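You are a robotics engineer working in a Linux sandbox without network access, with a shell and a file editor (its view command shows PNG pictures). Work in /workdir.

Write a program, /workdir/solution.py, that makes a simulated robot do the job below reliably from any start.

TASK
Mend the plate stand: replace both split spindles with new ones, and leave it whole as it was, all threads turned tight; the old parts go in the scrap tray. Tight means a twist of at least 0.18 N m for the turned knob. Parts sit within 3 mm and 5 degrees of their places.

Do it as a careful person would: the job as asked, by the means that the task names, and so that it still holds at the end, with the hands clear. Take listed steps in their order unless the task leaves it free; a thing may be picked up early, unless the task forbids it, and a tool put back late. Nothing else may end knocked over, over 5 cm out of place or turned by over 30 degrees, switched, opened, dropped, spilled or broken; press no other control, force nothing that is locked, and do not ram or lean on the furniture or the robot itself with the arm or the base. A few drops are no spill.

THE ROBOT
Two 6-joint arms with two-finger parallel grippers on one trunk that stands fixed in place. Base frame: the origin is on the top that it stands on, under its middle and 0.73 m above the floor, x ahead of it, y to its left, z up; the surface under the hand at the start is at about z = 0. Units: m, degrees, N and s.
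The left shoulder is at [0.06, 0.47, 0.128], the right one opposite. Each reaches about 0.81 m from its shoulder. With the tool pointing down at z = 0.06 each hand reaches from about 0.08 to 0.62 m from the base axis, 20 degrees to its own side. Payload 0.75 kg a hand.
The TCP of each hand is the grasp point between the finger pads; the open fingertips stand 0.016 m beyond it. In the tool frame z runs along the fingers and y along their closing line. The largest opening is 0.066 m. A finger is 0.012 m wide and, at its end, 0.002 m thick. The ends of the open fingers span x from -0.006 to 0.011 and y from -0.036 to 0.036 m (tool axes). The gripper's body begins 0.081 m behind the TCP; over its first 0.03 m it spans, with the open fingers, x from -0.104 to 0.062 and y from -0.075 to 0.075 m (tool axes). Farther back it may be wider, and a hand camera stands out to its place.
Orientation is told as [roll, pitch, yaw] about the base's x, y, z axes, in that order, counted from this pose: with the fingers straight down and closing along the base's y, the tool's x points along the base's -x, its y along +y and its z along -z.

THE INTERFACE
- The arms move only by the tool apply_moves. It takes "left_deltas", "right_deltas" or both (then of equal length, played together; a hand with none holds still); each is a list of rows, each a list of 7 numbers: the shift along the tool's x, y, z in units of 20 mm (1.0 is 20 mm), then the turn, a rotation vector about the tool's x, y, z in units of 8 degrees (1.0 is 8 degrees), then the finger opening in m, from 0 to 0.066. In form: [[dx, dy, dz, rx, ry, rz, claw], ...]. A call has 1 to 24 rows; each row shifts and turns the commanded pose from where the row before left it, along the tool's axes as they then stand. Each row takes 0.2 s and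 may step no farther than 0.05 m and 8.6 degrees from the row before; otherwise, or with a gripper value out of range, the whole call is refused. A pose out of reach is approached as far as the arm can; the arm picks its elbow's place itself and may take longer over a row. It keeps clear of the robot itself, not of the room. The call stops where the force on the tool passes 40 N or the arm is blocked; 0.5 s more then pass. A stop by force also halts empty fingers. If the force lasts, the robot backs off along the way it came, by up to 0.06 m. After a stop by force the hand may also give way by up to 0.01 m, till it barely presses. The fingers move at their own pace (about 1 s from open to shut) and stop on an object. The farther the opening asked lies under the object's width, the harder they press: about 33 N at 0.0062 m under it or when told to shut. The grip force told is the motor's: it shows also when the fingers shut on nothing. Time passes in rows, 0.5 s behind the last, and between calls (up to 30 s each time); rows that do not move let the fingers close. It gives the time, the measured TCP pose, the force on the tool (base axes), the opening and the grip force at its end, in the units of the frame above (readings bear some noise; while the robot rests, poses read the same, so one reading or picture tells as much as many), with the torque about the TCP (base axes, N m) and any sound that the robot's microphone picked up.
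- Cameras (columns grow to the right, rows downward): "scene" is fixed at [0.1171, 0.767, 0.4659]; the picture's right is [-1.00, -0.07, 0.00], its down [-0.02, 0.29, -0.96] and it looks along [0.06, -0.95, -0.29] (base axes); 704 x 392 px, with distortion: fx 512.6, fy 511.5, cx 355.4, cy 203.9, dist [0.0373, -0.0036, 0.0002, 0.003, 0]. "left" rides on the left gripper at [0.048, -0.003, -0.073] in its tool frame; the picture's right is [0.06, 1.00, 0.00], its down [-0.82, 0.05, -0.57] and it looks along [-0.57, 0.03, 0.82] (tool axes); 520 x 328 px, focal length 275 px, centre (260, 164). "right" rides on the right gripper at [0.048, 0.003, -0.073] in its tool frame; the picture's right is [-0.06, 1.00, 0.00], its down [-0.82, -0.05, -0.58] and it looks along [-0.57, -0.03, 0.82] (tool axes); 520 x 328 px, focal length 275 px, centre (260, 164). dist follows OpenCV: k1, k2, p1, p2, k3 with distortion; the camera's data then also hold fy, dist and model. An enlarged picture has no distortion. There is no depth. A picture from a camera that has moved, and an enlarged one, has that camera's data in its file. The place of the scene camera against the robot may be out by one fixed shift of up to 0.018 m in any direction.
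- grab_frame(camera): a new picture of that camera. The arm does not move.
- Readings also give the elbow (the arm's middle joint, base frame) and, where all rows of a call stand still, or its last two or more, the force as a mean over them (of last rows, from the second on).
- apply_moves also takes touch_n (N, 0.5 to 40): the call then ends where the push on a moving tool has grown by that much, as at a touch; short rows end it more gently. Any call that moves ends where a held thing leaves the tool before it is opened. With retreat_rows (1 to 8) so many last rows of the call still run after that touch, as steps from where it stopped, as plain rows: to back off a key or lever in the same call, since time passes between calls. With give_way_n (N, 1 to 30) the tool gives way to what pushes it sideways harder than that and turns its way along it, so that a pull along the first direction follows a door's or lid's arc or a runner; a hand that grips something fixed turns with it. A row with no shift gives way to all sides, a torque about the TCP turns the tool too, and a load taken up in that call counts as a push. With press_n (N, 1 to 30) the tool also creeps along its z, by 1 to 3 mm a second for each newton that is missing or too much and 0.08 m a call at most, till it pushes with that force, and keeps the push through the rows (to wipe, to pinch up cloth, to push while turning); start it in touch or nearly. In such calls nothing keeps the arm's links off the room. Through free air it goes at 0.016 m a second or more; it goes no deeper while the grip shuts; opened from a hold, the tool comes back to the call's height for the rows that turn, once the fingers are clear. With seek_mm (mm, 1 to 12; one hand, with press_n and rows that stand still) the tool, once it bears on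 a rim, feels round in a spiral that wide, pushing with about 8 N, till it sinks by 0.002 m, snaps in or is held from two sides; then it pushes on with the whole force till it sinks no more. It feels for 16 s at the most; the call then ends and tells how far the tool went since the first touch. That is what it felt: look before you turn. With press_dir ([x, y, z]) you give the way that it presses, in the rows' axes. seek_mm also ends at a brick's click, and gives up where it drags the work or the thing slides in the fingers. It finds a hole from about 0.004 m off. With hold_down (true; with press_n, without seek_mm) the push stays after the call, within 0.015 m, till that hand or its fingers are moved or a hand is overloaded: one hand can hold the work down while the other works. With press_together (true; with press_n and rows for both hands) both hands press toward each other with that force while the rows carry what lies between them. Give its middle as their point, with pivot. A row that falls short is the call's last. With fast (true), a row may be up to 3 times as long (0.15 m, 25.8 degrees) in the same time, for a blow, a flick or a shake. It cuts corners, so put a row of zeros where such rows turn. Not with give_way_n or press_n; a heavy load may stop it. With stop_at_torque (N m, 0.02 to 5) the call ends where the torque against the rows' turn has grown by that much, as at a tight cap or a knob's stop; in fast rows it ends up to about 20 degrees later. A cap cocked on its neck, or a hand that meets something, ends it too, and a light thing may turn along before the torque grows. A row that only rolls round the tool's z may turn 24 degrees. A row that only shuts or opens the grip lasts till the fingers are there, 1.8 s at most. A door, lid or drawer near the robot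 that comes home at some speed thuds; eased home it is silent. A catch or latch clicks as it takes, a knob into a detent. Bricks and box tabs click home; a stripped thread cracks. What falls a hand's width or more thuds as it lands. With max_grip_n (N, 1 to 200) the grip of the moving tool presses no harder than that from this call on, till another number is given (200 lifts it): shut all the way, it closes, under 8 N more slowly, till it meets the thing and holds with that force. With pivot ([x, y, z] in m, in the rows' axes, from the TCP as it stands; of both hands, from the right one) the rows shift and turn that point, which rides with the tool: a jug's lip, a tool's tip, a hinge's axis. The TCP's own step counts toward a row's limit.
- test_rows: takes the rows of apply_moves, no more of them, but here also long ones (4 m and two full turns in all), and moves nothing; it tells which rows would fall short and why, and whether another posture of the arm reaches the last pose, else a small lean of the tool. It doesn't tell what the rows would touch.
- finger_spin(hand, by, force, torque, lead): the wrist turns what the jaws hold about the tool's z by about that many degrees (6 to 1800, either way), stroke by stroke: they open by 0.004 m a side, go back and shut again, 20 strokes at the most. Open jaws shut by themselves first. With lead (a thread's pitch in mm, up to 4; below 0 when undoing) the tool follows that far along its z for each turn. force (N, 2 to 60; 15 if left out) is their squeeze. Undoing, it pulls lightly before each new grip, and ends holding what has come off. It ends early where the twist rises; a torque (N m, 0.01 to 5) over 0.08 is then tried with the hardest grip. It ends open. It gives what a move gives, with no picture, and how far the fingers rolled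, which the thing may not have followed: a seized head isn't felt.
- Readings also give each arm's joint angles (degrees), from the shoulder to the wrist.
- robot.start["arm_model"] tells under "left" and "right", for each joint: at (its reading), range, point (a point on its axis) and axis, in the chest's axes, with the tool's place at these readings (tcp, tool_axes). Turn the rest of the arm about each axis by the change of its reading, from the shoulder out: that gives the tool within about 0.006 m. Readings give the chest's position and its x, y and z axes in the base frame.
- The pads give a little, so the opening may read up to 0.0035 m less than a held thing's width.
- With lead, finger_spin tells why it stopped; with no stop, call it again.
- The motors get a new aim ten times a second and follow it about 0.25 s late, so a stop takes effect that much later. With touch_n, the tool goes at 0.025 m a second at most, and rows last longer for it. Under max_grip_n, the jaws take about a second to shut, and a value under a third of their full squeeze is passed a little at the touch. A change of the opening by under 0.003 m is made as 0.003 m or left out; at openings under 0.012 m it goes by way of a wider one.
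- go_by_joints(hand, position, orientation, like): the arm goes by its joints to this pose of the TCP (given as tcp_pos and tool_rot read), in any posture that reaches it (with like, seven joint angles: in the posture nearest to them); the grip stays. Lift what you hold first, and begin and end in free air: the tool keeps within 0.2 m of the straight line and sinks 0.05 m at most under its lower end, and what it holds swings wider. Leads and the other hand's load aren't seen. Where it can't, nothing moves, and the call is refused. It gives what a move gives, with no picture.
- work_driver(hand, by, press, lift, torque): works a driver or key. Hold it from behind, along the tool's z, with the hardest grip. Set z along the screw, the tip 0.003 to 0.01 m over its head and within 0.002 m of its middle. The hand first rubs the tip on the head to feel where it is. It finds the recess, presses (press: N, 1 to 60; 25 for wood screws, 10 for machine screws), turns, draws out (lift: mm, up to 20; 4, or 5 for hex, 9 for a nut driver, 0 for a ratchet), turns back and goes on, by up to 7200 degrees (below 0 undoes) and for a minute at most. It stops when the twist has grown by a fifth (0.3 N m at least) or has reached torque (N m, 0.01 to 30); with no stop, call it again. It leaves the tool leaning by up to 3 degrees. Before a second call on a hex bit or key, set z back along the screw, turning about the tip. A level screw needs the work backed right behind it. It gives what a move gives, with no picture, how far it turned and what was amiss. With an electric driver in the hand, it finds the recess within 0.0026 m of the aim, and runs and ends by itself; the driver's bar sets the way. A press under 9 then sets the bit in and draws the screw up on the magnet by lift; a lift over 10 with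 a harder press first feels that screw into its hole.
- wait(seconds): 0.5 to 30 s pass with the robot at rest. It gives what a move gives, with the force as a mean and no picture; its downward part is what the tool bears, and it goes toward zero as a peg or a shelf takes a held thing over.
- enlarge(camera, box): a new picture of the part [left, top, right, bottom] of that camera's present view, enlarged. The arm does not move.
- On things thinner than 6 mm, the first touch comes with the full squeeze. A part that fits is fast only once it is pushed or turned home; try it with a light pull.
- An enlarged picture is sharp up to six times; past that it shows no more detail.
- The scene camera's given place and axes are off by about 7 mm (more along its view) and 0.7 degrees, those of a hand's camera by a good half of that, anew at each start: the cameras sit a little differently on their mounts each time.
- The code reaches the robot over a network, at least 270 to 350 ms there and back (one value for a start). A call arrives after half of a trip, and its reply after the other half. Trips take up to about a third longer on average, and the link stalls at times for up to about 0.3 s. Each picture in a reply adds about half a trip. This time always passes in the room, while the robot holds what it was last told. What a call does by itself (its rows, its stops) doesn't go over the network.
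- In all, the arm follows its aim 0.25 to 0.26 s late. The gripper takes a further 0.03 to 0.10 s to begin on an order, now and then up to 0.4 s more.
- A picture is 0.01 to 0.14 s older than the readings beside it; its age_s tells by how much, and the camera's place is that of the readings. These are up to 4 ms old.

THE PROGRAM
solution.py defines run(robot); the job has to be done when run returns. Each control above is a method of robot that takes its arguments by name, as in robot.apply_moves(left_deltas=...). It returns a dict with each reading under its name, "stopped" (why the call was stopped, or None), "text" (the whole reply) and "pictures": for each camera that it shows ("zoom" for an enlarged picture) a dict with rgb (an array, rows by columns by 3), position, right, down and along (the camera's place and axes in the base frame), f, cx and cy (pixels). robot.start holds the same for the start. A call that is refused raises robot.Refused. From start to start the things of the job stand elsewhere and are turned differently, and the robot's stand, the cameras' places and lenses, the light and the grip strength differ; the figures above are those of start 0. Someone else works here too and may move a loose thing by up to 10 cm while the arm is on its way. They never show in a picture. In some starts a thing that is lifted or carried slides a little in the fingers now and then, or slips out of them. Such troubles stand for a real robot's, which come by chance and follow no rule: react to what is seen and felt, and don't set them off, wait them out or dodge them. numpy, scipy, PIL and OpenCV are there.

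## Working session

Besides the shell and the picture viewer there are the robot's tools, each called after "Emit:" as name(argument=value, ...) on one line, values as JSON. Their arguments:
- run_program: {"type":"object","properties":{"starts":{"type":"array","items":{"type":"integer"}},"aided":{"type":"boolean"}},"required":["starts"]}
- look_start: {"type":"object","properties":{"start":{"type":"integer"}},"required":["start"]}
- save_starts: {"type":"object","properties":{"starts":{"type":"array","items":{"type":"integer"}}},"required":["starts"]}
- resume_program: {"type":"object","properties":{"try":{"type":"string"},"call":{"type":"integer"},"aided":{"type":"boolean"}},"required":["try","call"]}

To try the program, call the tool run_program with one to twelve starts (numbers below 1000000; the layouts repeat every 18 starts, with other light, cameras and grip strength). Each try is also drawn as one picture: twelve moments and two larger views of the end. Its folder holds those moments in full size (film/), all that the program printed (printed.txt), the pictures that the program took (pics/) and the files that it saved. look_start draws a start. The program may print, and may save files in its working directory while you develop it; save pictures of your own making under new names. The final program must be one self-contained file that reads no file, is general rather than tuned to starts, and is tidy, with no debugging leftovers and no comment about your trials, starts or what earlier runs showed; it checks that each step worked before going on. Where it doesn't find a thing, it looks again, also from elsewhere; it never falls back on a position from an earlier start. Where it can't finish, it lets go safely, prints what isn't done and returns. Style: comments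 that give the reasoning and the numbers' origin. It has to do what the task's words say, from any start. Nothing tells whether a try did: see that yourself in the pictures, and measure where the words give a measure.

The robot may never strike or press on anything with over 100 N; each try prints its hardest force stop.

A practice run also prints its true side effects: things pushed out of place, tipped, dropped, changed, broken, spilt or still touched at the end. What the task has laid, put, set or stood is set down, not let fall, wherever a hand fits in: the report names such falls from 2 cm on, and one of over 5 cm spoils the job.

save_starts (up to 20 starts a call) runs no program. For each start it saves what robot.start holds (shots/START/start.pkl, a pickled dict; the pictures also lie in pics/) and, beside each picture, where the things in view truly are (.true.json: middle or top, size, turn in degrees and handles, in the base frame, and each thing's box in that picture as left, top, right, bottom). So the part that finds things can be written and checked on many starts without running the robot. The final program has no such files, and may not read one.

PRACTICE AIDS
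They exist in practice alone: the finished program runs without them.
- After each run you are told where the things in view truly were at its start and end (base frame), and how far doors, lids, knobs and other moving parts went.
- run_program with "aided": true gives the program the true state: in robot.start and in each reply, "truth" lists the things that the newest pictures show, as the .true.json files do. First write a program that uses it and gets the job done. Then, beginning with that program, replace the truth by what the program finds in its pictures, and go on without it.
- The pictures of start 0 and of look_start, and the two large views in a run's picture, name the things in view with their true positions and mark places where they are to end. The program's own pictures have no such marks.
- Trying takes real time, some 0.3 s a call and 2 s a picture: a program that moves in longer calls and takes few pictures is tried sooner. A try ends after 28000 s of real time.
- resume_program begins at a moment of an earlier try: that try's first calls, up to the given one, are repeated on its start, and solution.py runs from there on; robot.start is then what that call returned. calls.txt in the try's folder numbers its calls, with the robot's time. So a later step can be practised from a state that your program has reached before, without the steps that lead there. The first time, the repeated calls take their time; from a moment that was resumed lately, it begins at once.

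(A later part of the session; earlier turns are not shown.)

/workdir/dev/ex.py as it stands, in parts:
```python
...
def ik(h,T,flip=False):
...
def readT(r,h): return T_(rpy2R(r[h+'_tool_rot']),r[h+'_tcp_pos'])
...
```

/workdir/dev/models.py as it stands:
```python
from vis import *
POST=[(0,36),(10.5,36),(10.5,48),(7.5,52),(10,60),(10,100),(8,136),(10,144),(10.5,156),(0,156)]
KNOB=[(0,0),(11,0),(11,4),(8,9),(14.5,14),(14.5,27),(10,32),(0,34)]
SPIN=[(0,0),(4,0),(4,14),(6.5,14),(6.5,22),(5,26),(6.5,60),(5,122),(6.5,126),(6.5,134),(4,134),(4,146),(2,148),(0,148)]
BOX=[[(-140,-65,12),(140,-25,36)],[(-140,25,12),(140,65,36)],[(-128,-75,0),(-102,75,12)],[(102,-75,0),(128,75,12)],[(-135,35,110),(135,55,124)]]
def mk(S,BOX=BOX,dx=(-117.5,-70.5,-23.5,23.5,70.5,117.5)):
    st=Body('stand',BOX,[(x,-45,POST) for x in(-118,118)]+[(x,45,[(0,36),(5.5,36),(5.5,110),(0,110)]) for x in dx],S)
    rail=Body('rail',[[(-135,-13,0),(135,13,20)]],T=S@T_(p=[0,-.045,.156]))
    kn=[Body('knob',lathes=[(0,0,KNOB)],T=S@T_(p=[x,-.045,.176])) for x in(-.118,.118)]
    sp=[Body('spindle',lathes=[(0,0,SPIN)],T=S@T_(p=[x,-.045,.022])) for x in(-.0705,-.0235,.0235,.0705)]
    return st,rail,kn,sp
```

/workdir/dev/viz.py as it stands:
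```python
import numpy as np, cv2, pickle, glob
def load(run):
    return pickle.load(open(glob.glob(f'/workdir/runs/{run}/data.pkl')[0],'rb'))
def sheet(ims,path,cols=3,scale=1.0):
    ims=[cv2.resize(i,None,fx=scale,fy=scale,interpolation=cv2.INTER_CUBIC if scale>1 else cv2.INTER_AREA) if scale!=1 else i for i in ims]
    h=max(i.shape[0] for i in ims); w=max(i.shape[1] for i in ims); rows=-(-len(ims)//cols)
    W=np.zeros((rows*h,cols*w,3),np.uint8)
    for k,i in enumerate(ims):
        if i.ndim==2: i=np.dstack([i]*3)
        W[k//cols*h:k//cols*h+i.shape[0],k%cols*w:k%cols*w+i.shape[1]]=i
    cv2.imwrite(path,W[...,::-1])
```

View /workdir/start0/pics/000_scene.png

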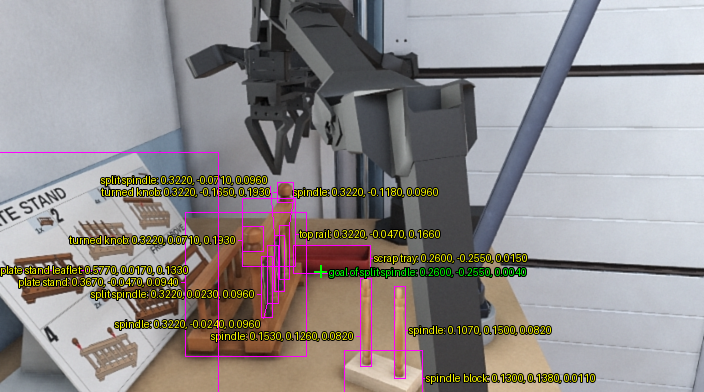

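```bash
cd /workdir; cat dev/t4.py; echo ------; cat dev/t7.py; echo -----; python3 -c "
import json
for t in json.load(open('shots/0/pics/000_scene.true.json')) if True else []: print(t)
" 2>&1 | head -30; ls shots/0 shots/0/pics
```

```text
from models import *; from viz import *
from scipy.optimize import least_squares
V=pickle.load(open('/tmp/V.pkl','rb'))
def grav(h,q):
    T,ax,pt=fk(h,q,True)
    ms=[(1,0.8,(pt[1]+pt[2])/2),(2,0.6,(pt[2]+pt[3])/2),(5,0.9,pt[3]+T[:3,2]*0.07-T[:3,0]*0.015)]
    return np.array([sum(ax[j]@np.cross(c-pt[j],[0,0,-9.81*m]) for k,m,c in ms if k>=j) for j in range(6)])
def tw(x): return T_(rotv(np.radians(x[3:])),x[:3]/1000)
def run(s0,use,verbose=False):
    D=[]
    for s,p,S,v,q,n in V:
        h=p['cam']
        if s!=s0 or h=='scene' or n<300: continue
        Tt=readT(p['state'],h); q=ik(h,Tt)
        if q is None: continue
        qm=readq(p['state'],h)
        F=np.r_[p['state'][h+'_ft_force'],p['state'][h+'_ft_torque']]; tau=jac(h,q).T@F
        D.append((h,q,inv(Tt)@v.T0,v.T,grav(h,q),tau))
    names=[];sig=[]
    for h in SG:
        for nm,n,sg in[('q',6,2),('cam',6,[3,3,3,.4,.4,.4]),('g',6,[0,.5,.5,1,1,0]),('b',6,.3),('base',6,[3,3,3,1,1,1]),('tool',6,[3,3,3,2,2,2]),('sc',6,.02)]:
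            names+=[(h,nm)]*n; sig+=list(np.broadcast_to(sg,n)*(nm in use))
    names+=[('S','S')]*6; sig+=[.3,.3,.3,.0,.0,.3]; sig=np.array(sig,float)
    idx={k:[i for i,n in enumerate(names) if n==k] for k in set(names)}; act=sig>0
    def res(z):
        x=np.zeros(len(sig)); x[act]=z*sig[act]; out=[]
        for h,q,X,Tv,g,tau in D:
            P=lambda n:x[idx[(h,n)]]
            T=tw(x[idx[('S','S')]])@T_(p=SH(h))@tw(P('base'))@T_(p=-SH(h))@fk(h,q+P('q')+P('g')*g+P('b')*np.tanh(tau/np.array([.3,.5,.5,.05,.05,.05]))+P('sc')*q)@tw(P('tool'))@X@tw(P('cam'))
            E=inv(T)@Tv; w=Rot.from_matrix(E[:3,:3]).as_rotvec()
            out.append(np.r_[(E[:3,3]+np.cross(w,[0,-.05,.22]))*1000/[.4,.4,.8],np.degrees(w)/.2])
        return np.r_[np.concatenate(out),z]
    r=least_squares(res,np.zeros(act.sum()),loss='soft_l1'); R=r.fun[:6*len(D)].reshape(-1,6)*[.4,.4,.8,.2,.2,.2]
    print(s0,use,len(D),'cost',round(r.cost,1),'med abs',(np.median(abs(R),0)*1.48).round(2))
    if verbose:
        x=np.zeros(len(sig)); x[act]=r.x*sig[act]
        for k in sorted(idx):
            if sig[idx[k]].any(): print('     ',k,x[idx[k]].round(2))
for s in(0,2,6,13):
    for use in[('q','cam'),('q','cam','g'),('q','cam','g','b'),('q','cam','g','base'),('q','cam','g','tool'),('q','cam','g','b','tool','base'),('q','cam','g','b','tool','base','sc')]:
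        run(s,use,use==('q','cam','g','b','tool','base'))
------
from models import *; from viz import *
from scipy.optimize import least_squares
from scipy.sparse import lil_matrix
pics=[]
for i in range(36):
    s=pickle.load(open(f'/workdir/shots/{i}/start.pkl','rb'))
    for h in SG: pics.append(((i,h),s['pictures'][h],0.066,inv(readT(s,h))))
d=load('006_start13')
for p in d['pics']: pics.append(((13,p['cam']),p,p['state'][p['cam']+'_finger_gap'],inv(readT(p['state'],p['cam']))))
X={}
for h in SG:
    L=[Ti@View(p).T for k,p,g,Ti in pics if k[1]==h]
    X[h]=T_(Rot.from_matrix([l[:3,:3] for l in L]).mean().as_matrix(),np.mean([l[:3,3] for l in L],0)); print(h,X[h][:3,3],np.degrees(Rot.from_matrix(X[h][:3,:3]).as_rotvec()),X[h][:3,:3].T)
def tw(x): return T_(rotv(np.radians(x[3:])),x[:3]/1000)
F=np.array([[19,20,-25],[6,1.3,16],[6,0,16],[-2,0,16],[-16,0.7,-22.]])
def pts(F,g,sg): return (F+[0,g*500,0])*[1,sg,1]/1000
V=[View(p) for k,p,g,Ti in pics]
keys=sorted(set(k for k,*_ in pics)); M={k:np.zeros(6) for k in keys}
def samples(v,F,g):
    out=[]
    for sg in(-1,1):
        P=pts(F,g,sg)
        for a,n,t0,t1 in((0,20,.3,.97),(2,5,.2,.8),(3,24,.03,.95)):
            if g<0.01 and a>0: continue
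            t=np.linspace(t0,t1,n); u=v.px(P[a]+t[:,None]*(P[a+1]-P[a])); dd=u[-1]-u[0]; nn=np.array([dd[1],-dd[0]])/np.linalg.norm(dd)*-sg
            out+=[(sg,a,*x,*nn) for x in u if 3<x[0]<516 and 3<x[1]<324]
    return np.array(out)
for L in(30,14,8,4,3):
    obs=[]
    for (k,p,g,Ti),v in zip(pics,V):
        v.T=X[k[1]]@tw(M[k]); s=samples(v,F,g)
        if not hasattr(v,'lin'):
            v.lin=1; gr=cv2.GaussianBlur(v.rgb.astype(np.float32).max(2),(0,0),.7); v.ch=np.dstack([gr,gr*0,gr*0])/255
        pr=v.profile(s[:,2:4],s[:,4:6],L); pr[...,0]=np.maximum(pr[...,0],0); off,st=peaks(pr); j=st.argmax(1); i=np.arange(len(j))
        s[:,2:4]+=off[i,j][:,None]*s[:,4:6]; obs.append(s[st[i,j]>.03])
    def res(z):
        Fz=z[:15].reshape(5,3); out=[]
        for (k,p,g,Ti),v,s in zip(pics,V,obs):
            j=15+6*keys.index(k); v.T=X[k[1]]@tw(z[j:j+6]); U=np.array([v.px(pts(Fz,g,sg)) for sg in(-1,1)])
            i=(s[:,0]>0).astype(int); a=s[:,1].astype(int); A,B=U[i,a],U[i,a+1]; dd=B-A; e=s[:,2:4]-A
            r=(dd[:,0]*e[:,1]-dd[:,1]*e[:,0])/np.linalg.norm(dd,axis=1)/(L/12+.1); out.append(np.sign(r)*np.sqrt(np.log1p(r*r)))
        return np.r_[np.concatenate(out),(z[15:].reshape(-1,6)/[2,2,3,.25,.25,.25]).ravel(),(Fz[0,2]+25)*10,(Fz[4,2]+22)*10,(Fz[1,[0,2]]-Fz[2,[0,2]])*3]
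    z=np.r_[F.ravel(),np.concatenate([M[k] for k in keys])]; n=len(res(z)); S=lil_matrix((n,len(z))); S[:,:15]=1; i=0
    for (k,*_),s in zip(pics,obs): j=15+6*keys.index(k); S[i:i+len(s),j:j+6]=1; i+=len(s)
    for j in range(15,len(z)): S[i+j-15,j]=1
    r=least_squares(res,z,jac_sparsity=S,max_nfev=40,x_scale='jac'); F=r.x[:15].reshape(5,3); M={k:r.x[15+6*i:21+6*i] for i,k in enumerate(keys)}
    print(L,r.cost,np.median(abs(r.fun[:i]))*(L/12+.1),F.round(2).tolist())
A=np.array(list(M.values())); print(A.mean(0),A.std(0),abs(A).max(0))
for k in keys:
    if k[0] in(0,2,6,13): print(k,M[k].round(2))
pickle.dump((F,M,X),open('/tmp/F.pkl','wb'))
-----
time_s
things
shots/0:
pics
start.pkl

shots/0/pics:
000_left.json
000_left.png
000_left.true.json
000_right.json
000_right.png
000_right.true.json
000_scene.json
000_scene.png
000_scene.true.json
```

```bash
cd /workdir; python3 -c "
import json
for t in json.load(open('shots/0/pics/000_scene.true.json'))['things']: print(t)
"; python3 -c "
import pickle
s=pickle.load(open('shots/0/start.pkl','rb')); print(s.keys()); print(s['text'][:2500])
"; ls runs/007_start13 runs/003_start0; cat runs/003_start0/calls.txt | head
```

```text
{'name': 'plate stand', 'centre': [0.367, -0.047, 0.094], 'size': [0.28, 0.15, 0.188], 'yaw': -90.0, 'tilt': 0, 'foot_top_z': [0.0, 0.188], 'box': [185, 212, 306, 356]}
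{'name': 'top rail', 'centre': [0.322, -0.047, 0.166], 'size': [0.27, 0.026, 0.02], 'yaw': -90.0, 'tilt': 0, 'foot_top_z': [0.156, 0.176], 'box': [242, 198, 295, 266]}
{'name': 'spindle', 'centre': [0.107, 0.15, 0.082], 'size': [0.013, 0.013, 0.148], 'yaw': -118.0, 'tilt': 0, 'foot_top_z': [0.008, 0.156], 'box': [394, 286, 405, 378]}
{'name': 'spindle', 'centre': [0.322, -0.024, 0.096], 'size': [0.013, 0.013, 0.148], 'yaw': -90.0, 'tilt': 0, 'foot_top_z': [0.022, 0.17], 'box': [267, 245, 278, 303]}
{'name': 'spindle', 'centre': [0.153, 0.126, 0.082], 'size': [0.013, 0.013, 0.148], 'yaw': -18.0, 'tilt': 0, 'foot_top_z': [0.008, 0.156], 'box': [360, 278, 371, 366]}
{'name': 'spindle', 'centre': [0.322, -0.118, 0.096], 'size': [0.013, 0.013, 0.148], 'yaw': -90.0, 'tilt': 0, 'foot_top_z': [0.022, 0.17], 'box': [279, 225, 289, 279]}
{'name': 'turned knob', 'centre': [0.322, 0.071, 0.193], 'size': [0.029, 0.029, 0.034], 'yaw': -90.0, 'tilt': 0, 'foot_top_z': [0.176, 0.21], 'box': [242, 226, 263, 251]}
{'name': 'turned knob', 'centre': [0.322, -0.165, 0.193], 'size': [0.029, 0.029, 0.034], 'yaw': -90.0, 'tilt': 0, 'foot_top_z': [0.176, 0.21], 'box': [277, 182, 293, 202]}
{'name': 'split spindle', 'centre': [0.322, 0.023, 0.096], 'size': [0.013, 0.013, 0.148], 'yaw': -90.0, 'tilt': 0, 'foot_top_z': [0.022, 0.17], 'box': [261, 256, 272, 317]}
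{'name': 'split spindle', 'centre': [0.322, -0.071, 0.096], 'size': [0.013, 0.013, 0.148], 'yaw': -90.0, 'tilt': 0, 'foot_top_z': [0.022, 0.17], 'box': [274, 235, 284, 291]}
{'name': 'scrap tray', 'top': [0.26, -0.255, 0.004], 'size': [0.079, 0.184], 'yaw': -90.0}
{'name': 'spindle block', 'centre': [0.13, 0.138, 0.011], 'size': [0.05, 0.1, 0.022], 'yaw': -118.0, 'tilt': 0, 'foot_top_z': [0.0, 0.022], 'box': [344, 350, 422, 404]}
{'name': 'scrap tray', 'centre': [0.26, -0.255, 0.015], 'size': [0.085, 0.19, 0.03], 'yaw': -90.0, 'tilt': 0, 'foot_top_z': [0.0, 0.03], 'box': [293, 245, 370, 273]}
{'name': 'plate stand leaflet', 'centre': [0.577, 0.017, 0.133], 'size': [0.42, 0.193, 0.265], 'yaw': -93.0, 'tilt': 0, 'foot_top_z': [0.0, 0.265], 'box': [-17, 152, 218, 411]}
dict_keys(['stopped', 'text', 'time_s', 'left_tcp_pos', 'left_tool_rot', 'left_ft_force', 'left_ft_torque', 'left_finger_gap', 'left_grip_force', 'left_joint angles', 'left_elbow', 'right_tcp_pos', 'right_tool_rot', 'right_ft_force', 'right_ft_torque', 'right_finger_gap', 'right_grip_force', 'right_joint angles', 'right_elbow', 'chest position', 'chest axes', 'pictures', 'arm_model'])
time_s: 0.0
left_tcp_pos: [0.2604, 0.1274, 0.3276]
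left_tool_rot: [1.0, 0.6, -0.2]
left_ft_force: [1.1, 0.2, 0.3]
left_ft_torque: [-0.01, 0.0, 0.03]
left_finger_gap: 0.066
left_grip_force: 0.1
left_joint angles: [59.7, 13.2, 0.0, 53.1, 0.1, 114.9, 59.5]
left_elbow: [0.1242, 0.361, 0.4071]
right_tcp_pos: [0.2625, -0.1203, 0.3279]
right_tool_rot: [-0.9, 0.6, 0.3]
right_ft_force: [0.4, 1.6, 0.5]
right_ft_torque: [0.0, 0.01, -0.01]
right_finger_gap: 0.066
right_grip_force: 0.1
right_joint angles: [59.9, 15.0, 0.0, 50.3, 0.1, 115.8, 59.5]
right_elbow: [0.1281, -0.3528, 0.402]
chest position: [0.0, -0.0001, 0.1281]
chest axes: [[1.0, 0.0004, 0.0], [-0.0004, 1.0, 0.0], [0.0, 0.0, 1.0]]
runs/003_start0:
calls.txt
film
film.png
log.pkl
pics
printed.txt
solution.py

runs/007_start13:
calls.txt
film
film.png
pics
printed.txt
solution.py
1 1.0 s apply_moves
2 2.0 s apply_moves
3 3.1 s apply_moves
4 3.5 s enlarge
5 4.0 s enlarge
6 4.6 s enlarge
7 5.2 s enlarge
8 5.7 s grab_frame
9 7.8 s apply_moves
10 9.0 s apply_moves
```

```bash
cd /workdir/dev; python3 -c "
from viz import *
d=load('006_start13')
print([(p['cam'],p['state'][p['cam']+'_finger_gap'],p['f']) for p in d['pics']])
sheet([p['rgb'] for p in d['pics'][:6]],'/tmp/a.png',cols=3,scale=1.2)
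"; sed -n 1,200p ../runs/006_start13/solution.py
```

```text
[('left', 0.066, 274.9), ('left', 0.045, 274.9), ('left', 0.029, 274.9), ('left', 0.013, 274.9), ('left', 0.0, 274.9), ('right', 0.066, 274.9), ('right', 0.045, 274.9), ('right', 0.029, 274.9), ('right', 0.013, 274.9), ('right', 0.0, 274.9)]
import sys,io,contextlib; sys.path.insert(0,'/workdir/dev')
from ex import *
def run(robot):
    b=Bot(robot); rng=np.random.default_rng(1)
    park={h:tool([0.28,-0.44*SG[h],0.30]) for h in SG}
    out=[]
    with contextlib.redirect_stdout(io.StringIO()):
        for h in SG: b.joints(h,park[h])
        for h in SG:
            for g in(0.066,0.045,0.029,0.013,0.0):
                b.grip(h,g); b.pic(h,tag=f'gap{g}')
            b.grip(h,0.066)
        h='left'
        for k in range(14):
            T=tool([rng.uniform(.2,.32),rng.uniform(.1,.4),rng.uniform(.26,.3)],rng.uniform(-100,40),rng.uniform(0,15))
            if not ok(h,T): continue
            b.line(h,T,tag='big')
            b.line(h,T_(p=rng.uniform(-1,1,3)*.004)@T,tag='small')
            b.line(h,b.cmd[h],tag='hold',hold=2)
        b.joints(h,tool([0.25,0.25,0.25]))
    def probe(Ts):
        rows=[];A=b.cmd[h]
        for T in Ts:
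            rows+=rows_to(A[:3,3],A[:3,:3],T[:3,3],T[:3,:3],0.066,n=1); A=T
        r=robot.test_rows(left_deltas=rows); return r['text']
    for z in(0.03,0.15,0.25):
        for yaw,tilt in((0,0),(-90,0),(-150,0),(90,0),(-45,25),(0,25)):
            for bear in(0,45,90):
                u=np.array([np.cos(np.radians(bear)),np.sin(np.radians(bear)),0])
                Ts=[tool(u*r+[0,0,z],yaw,tilt) for r in np.arange(0.26,0.025,-0.01)]
                t=probe(Ts); out.append((z,yaw,tilt,bear,t))
                import re
                m=re.search(r'\(row (\d+): ([^;(]*)',t)
                print(z,yaw,tilt,bear,(round(0.27-0.01*int(m.group(1)),2),m.group(2)[-14:]) if m else t[:60])
    print(out[0][-1]); print(out[20][-1])
    b.save()
```

View /tmp/a.png

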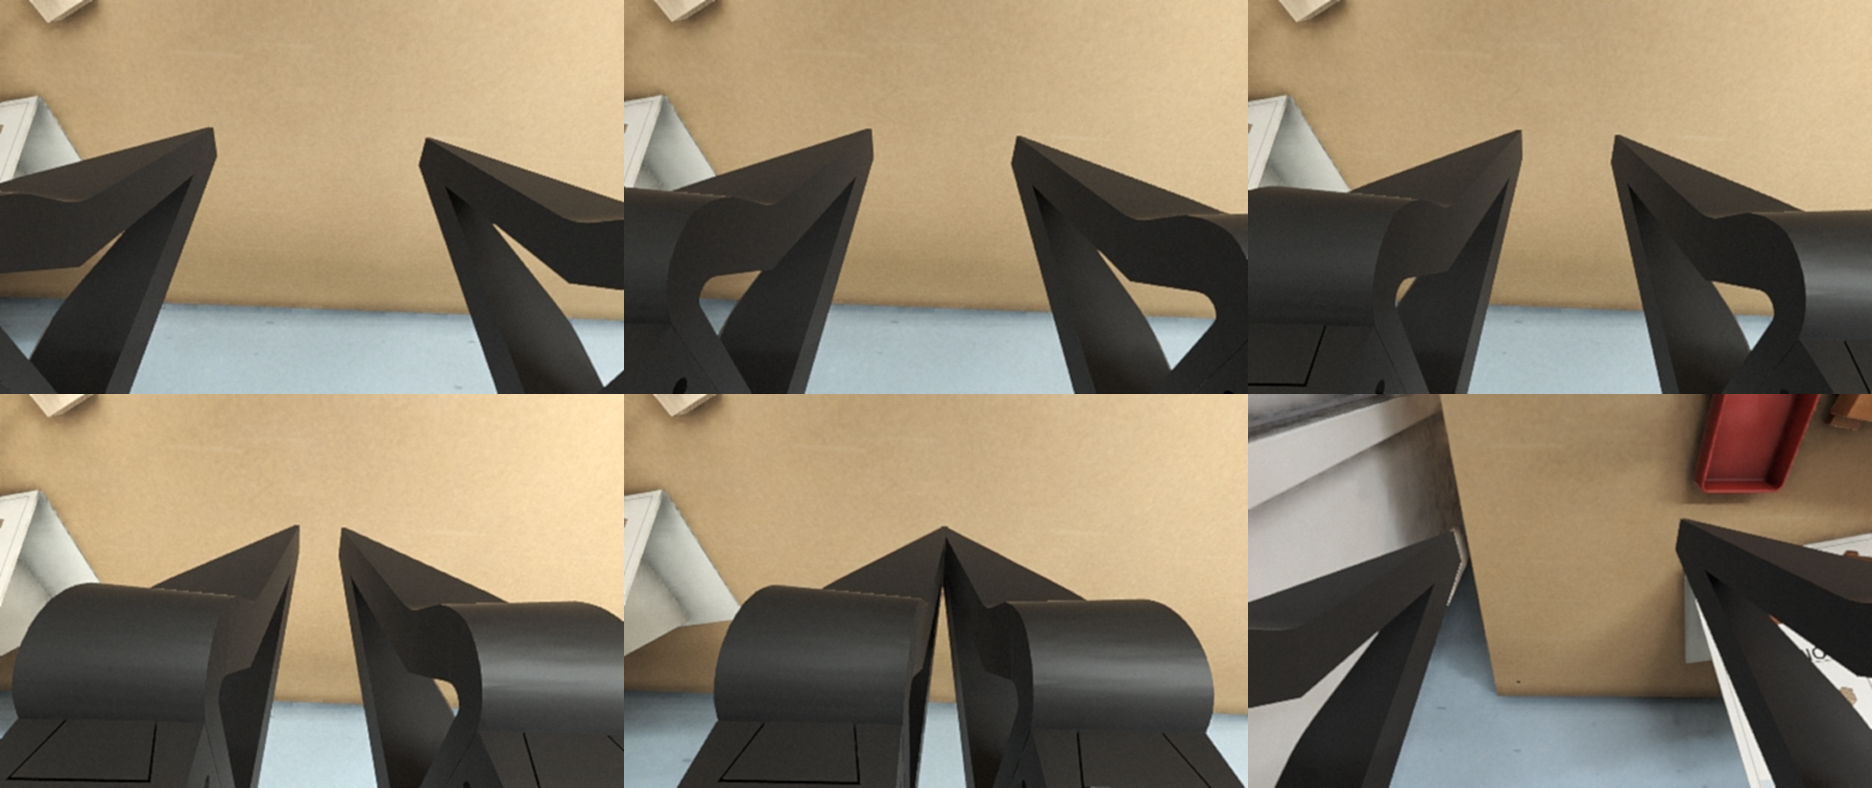

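```bash
cd /workdir/dev; python3 -c "
from viz import *
from ex import *
d=load('005_start0')
for p in d['pics']:
    if p['cam']=='scene': print({k:v for k,v in p.items() if k not in('rgb','truth','state','cmd')})
print({k:v for k,v in d['start']['pictures']['scene'].items() if k!='rgb'})
d=load('006_start13')
import sys
for l in d['log']:
    h=l['h']
    if l['tag'] in('big','small','hold'):
        qc=ik(h,l['cmd'][h]); q=ik(h,readT(l['r'],h)); print(l['tag'],q.round(1),(qc-q).round(2))
" | head -50
```

```text
{'position': array([0.1171, 0.767 , 0.4659]), 'right': array([-0.9978, -0.0666,  0.    ]), 'down': array([-0.0194,  0.29  , -0.9568]), 'along': array([ 0.0637, -0.9547, -0.2907]), 'f': 512.6, 'cx': 355.4, 'cy': 203.9, 'fy': 511.5, 'dist': array([ 0.0373, -0.0036,  0.0002,  0.003 ,  0.    ]), 'model': 'radial', 'age_s': 0.089, 'cam': 'scene', 'tag': ''}
{'position': array([0.1171, 0.767 , 0.4659]), 'right': array([-0.9978, -0.0666,  0.    ]), 'down': array([-0.0194,  0.29  , -0.9568]), 'along': array([ 0.0637, -0.9547, -0.2907]), 'f': 1065.8, 'cx': 610.1, 'cy': 49.7, 'age_s': 0.09, 'cam': 'scene', 'tag': ''}
{'position': array([0.1171, 0.767 , 0.4659]), 'right': array([-0.9978, -0.0666,  0.    ]), 'down': array([-0.0194,  0.29  , -0.9568]), 'along': array([ 0.0637, -0.9547, -0.2907]), 'f': 512.6, 'cx': 355.4, 'cy': 203.9, 'fy': 511.5, 'dist': array([ 0.0373, -0.0036,  0.0002,  0.003 ,  0.    ]), 'model': 'radial', 'age_s': 0.087}
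big [ 26.3 -27.3 109.3  -3.9  96.3  58.3] [ 0.26 -0.56  0.2  -0.12 -0.36  0.54]
small [ 26.3 -27.3 109.7  -4.   96.1  58.5] [-0.37 -0.85  0.13  0.01 -0.23 -0.2 ]
hold [ 26.3 -27.4 109.8  -4.   96.1  58.5] [-0.36 -0.82  0.09  0.01 -0.22 -0.19]
big [ 61.7  10.3  66.6  -3.1 100.3  36.8] [ 0.12 -0.06 -1.59  0.06  0.54 -0.31]
small [ 61.6  10.9  65.6  -3.1 100.6  36.5] [-0.06 -0.15 -1.3   0.06  0.34 -0.27]
hold [ 61.7  10.9  65.5  -3.1 100.7  36.5] [-0.06 -0.18 -1.22  0.06  0.29 -0.28]
big [ 57.4 -18.3 103.    1.   85.5  -5.7] [-0.28 -1.08  0.09  0.22 -0.36 -0.45]
small [ 57.4 -18.5 103.2   1.   85.9  -5.7] [ 0.06 -0.96 -0.8   0.09  0.01 -0.09]
hold [ 57.4 -18.5 103.1   1.   85.9  -5.7] [ 0.06 -0.96 -0.76  0.1  -0.03 -0.09]
big [ 30.4 -12.4  94.4   1.2  97.  -30.5] [-0.38 -0.03 -1.04  0.11 -0.04 -0.59]
small [ 30.  -11.7  94.4   1.2  96.5 -30.9] [-0.4  -0.21 -0.91  0.08 -0.14 -0.51]
hold [ 30.  -11.7  94.3   1.2  96.6 -31. ] [-0.37 -0.26 -0.84  0.08 -0.16 -0.48]
big [ 32.7 -18.4  99.1  -0.7  99.8  60.9] [ 0.23 -0.74 -0.16  0.13  0.06  0.37]
small [ 32.9 -18.5  99.9  -0.7  99.2  61.2] [ 0.06 -0.64 -0.28  0.18 -0.    0.1 ]
hold [ 32.9 -18.5 100.   -0.7  99.2  61.2] [ 0.05 -0.62 -0.34  0.18  0.03  0.09]
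big [ 21.1 -26.6 106.6   8.3  91.4 -41.4] [-0.29 -0.49 -0.29  0.26  0.07 -0.45]
small [ 21.  -26.6 106.6   8.4  91.8 -41.6] [-0.18 -0.38 -0.76  0.14  0.04 -0.19]
hold [ 21.  -26.6 106.6   8.4  91.8 -41.6] [-0.17 -0.4  -0.7   0.13  0.   -0.18]
big [ 40.1 -29.7 107.3  -2.2 101.2  49.4] [ 0.33 -0.2  -0.66 -0.07  0.2   0.68]
small [ 40.3 -29.4 107.3  -2.3 100.8  49.8] [ 0.23 -0.05 -0.29  0.03 -0.13  0.42]
hold [ 40.2 -29.4 107.3  -2.2 100.8  49.8] [ 0.29 -0.1  -0.29 -0.05 -0.14  0.46]
big [ 24.3 -18.8  97.9   0.5  98.3  -9.5] [-0.13 -0.09 -1.1   0.25 -0.19 -0.11]
small [ 24.2 -18.7  97.8   0.6  98.5  -9.7] [ 0.09 -0.86 -0.75  0.07 -0.02  0.19]
hold [ 24.2 -18.8  97.8   0.6  98.5  -9.7] [ 0.11 -0.8  -0.76  0.05  0.04  0.2 ]
big [54.  -2.8 87.7 -8.  88.  43.1] [ 0.35 -0.29 -0.89 -0.3  -0.42  0.49]
small [54.1 -2.1 86.9 -8.3 87.9 43.4] [ 0.02 -0.2  -1.07 -0.02 -0.2  -0.04]
hold [54.2 -2.1 86.9 -8.4 87.8 43.4] [-0.02 -0.19 -1.05  0.05 -0.16 -0.09]
big [ 39.9  -5.4  87.5   8.3  93.4 -55.8] [-0.22 -0.23 -1.02  0.12  0.15 -0.2 ]
small [ 39.1  -5.1  86.5   8.6  94.3 -56.4] [-0.12 -0.27 -0.96 -0.06  0.03 -0.21]
hold [ 39.   -5.   86.4   8.6  94.3 -56.4] [-0.11 -0.32 -0.87 -0.06 -0.01 -0.21]
big [ 51.   -5.   86.    4.5  88.7 -19.2] [ 0.35 -0.22 -1.   -0.42 -0.27  0.47]
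small [ 51.   -4.9  86.4   4.2  88.2 -19.1] [ 0.5  -1.19  0.1  -0.24 -0.34  0.5 ]
hold [ 51.   -5.   86.4   4.2  88.1 -19.1] [ 0.5  -1.16  0.03 -0.24 -0.3   0.5 ]
big [ 54.5  -7.3  88.3   2.1  94.2 -19.4] [ 0.29 -0.92 -0.24 -0.08  0.34 -0.47]
small [ 55.4  -7.4  88.6   1.9  94.3 -19.3] [ 0.24 -0.93 -0.21  0.05  0.05  0.18]
hold [ 55.5  -7.4  88.6   1.8  94.4 -19.3] [ 0.14 -0.91 -0.22  0.18 -0.02  0.19]
big [ 56.5 -26.  107.4  -8.2  93.9  56.7] [ 0.23 -0.35 -0.3  -0.19  0.18  0.56]
small [ 56.5 -26.4 107.6  -8.2  94.1  56.8] [-0.07 -0.43 -0.37 -0.16  0.27  0.14]
hold [ 56.5 -26.5 107.7  -8.2  94.1  56.8] [-0.06 -0.34 -0.46 -0.16  0.27  0.16]
big [ 44.8  -8.7  92.    6.8  84.5 -27.3] [-0.27  0.04 -1.16  0.13  0.13 -0.55]
small [ 44.9  -8.6  91.9   6.7  84.  -27.4] [ 0.23 -0.17 -0.31  0.15 -0.05  0.05]
hold [ 44.9  -8.6  91.9   6.7  83.9 -27.4] [ 0.23 -0.16 -0.36  0.15 -0.01  0.05]
```

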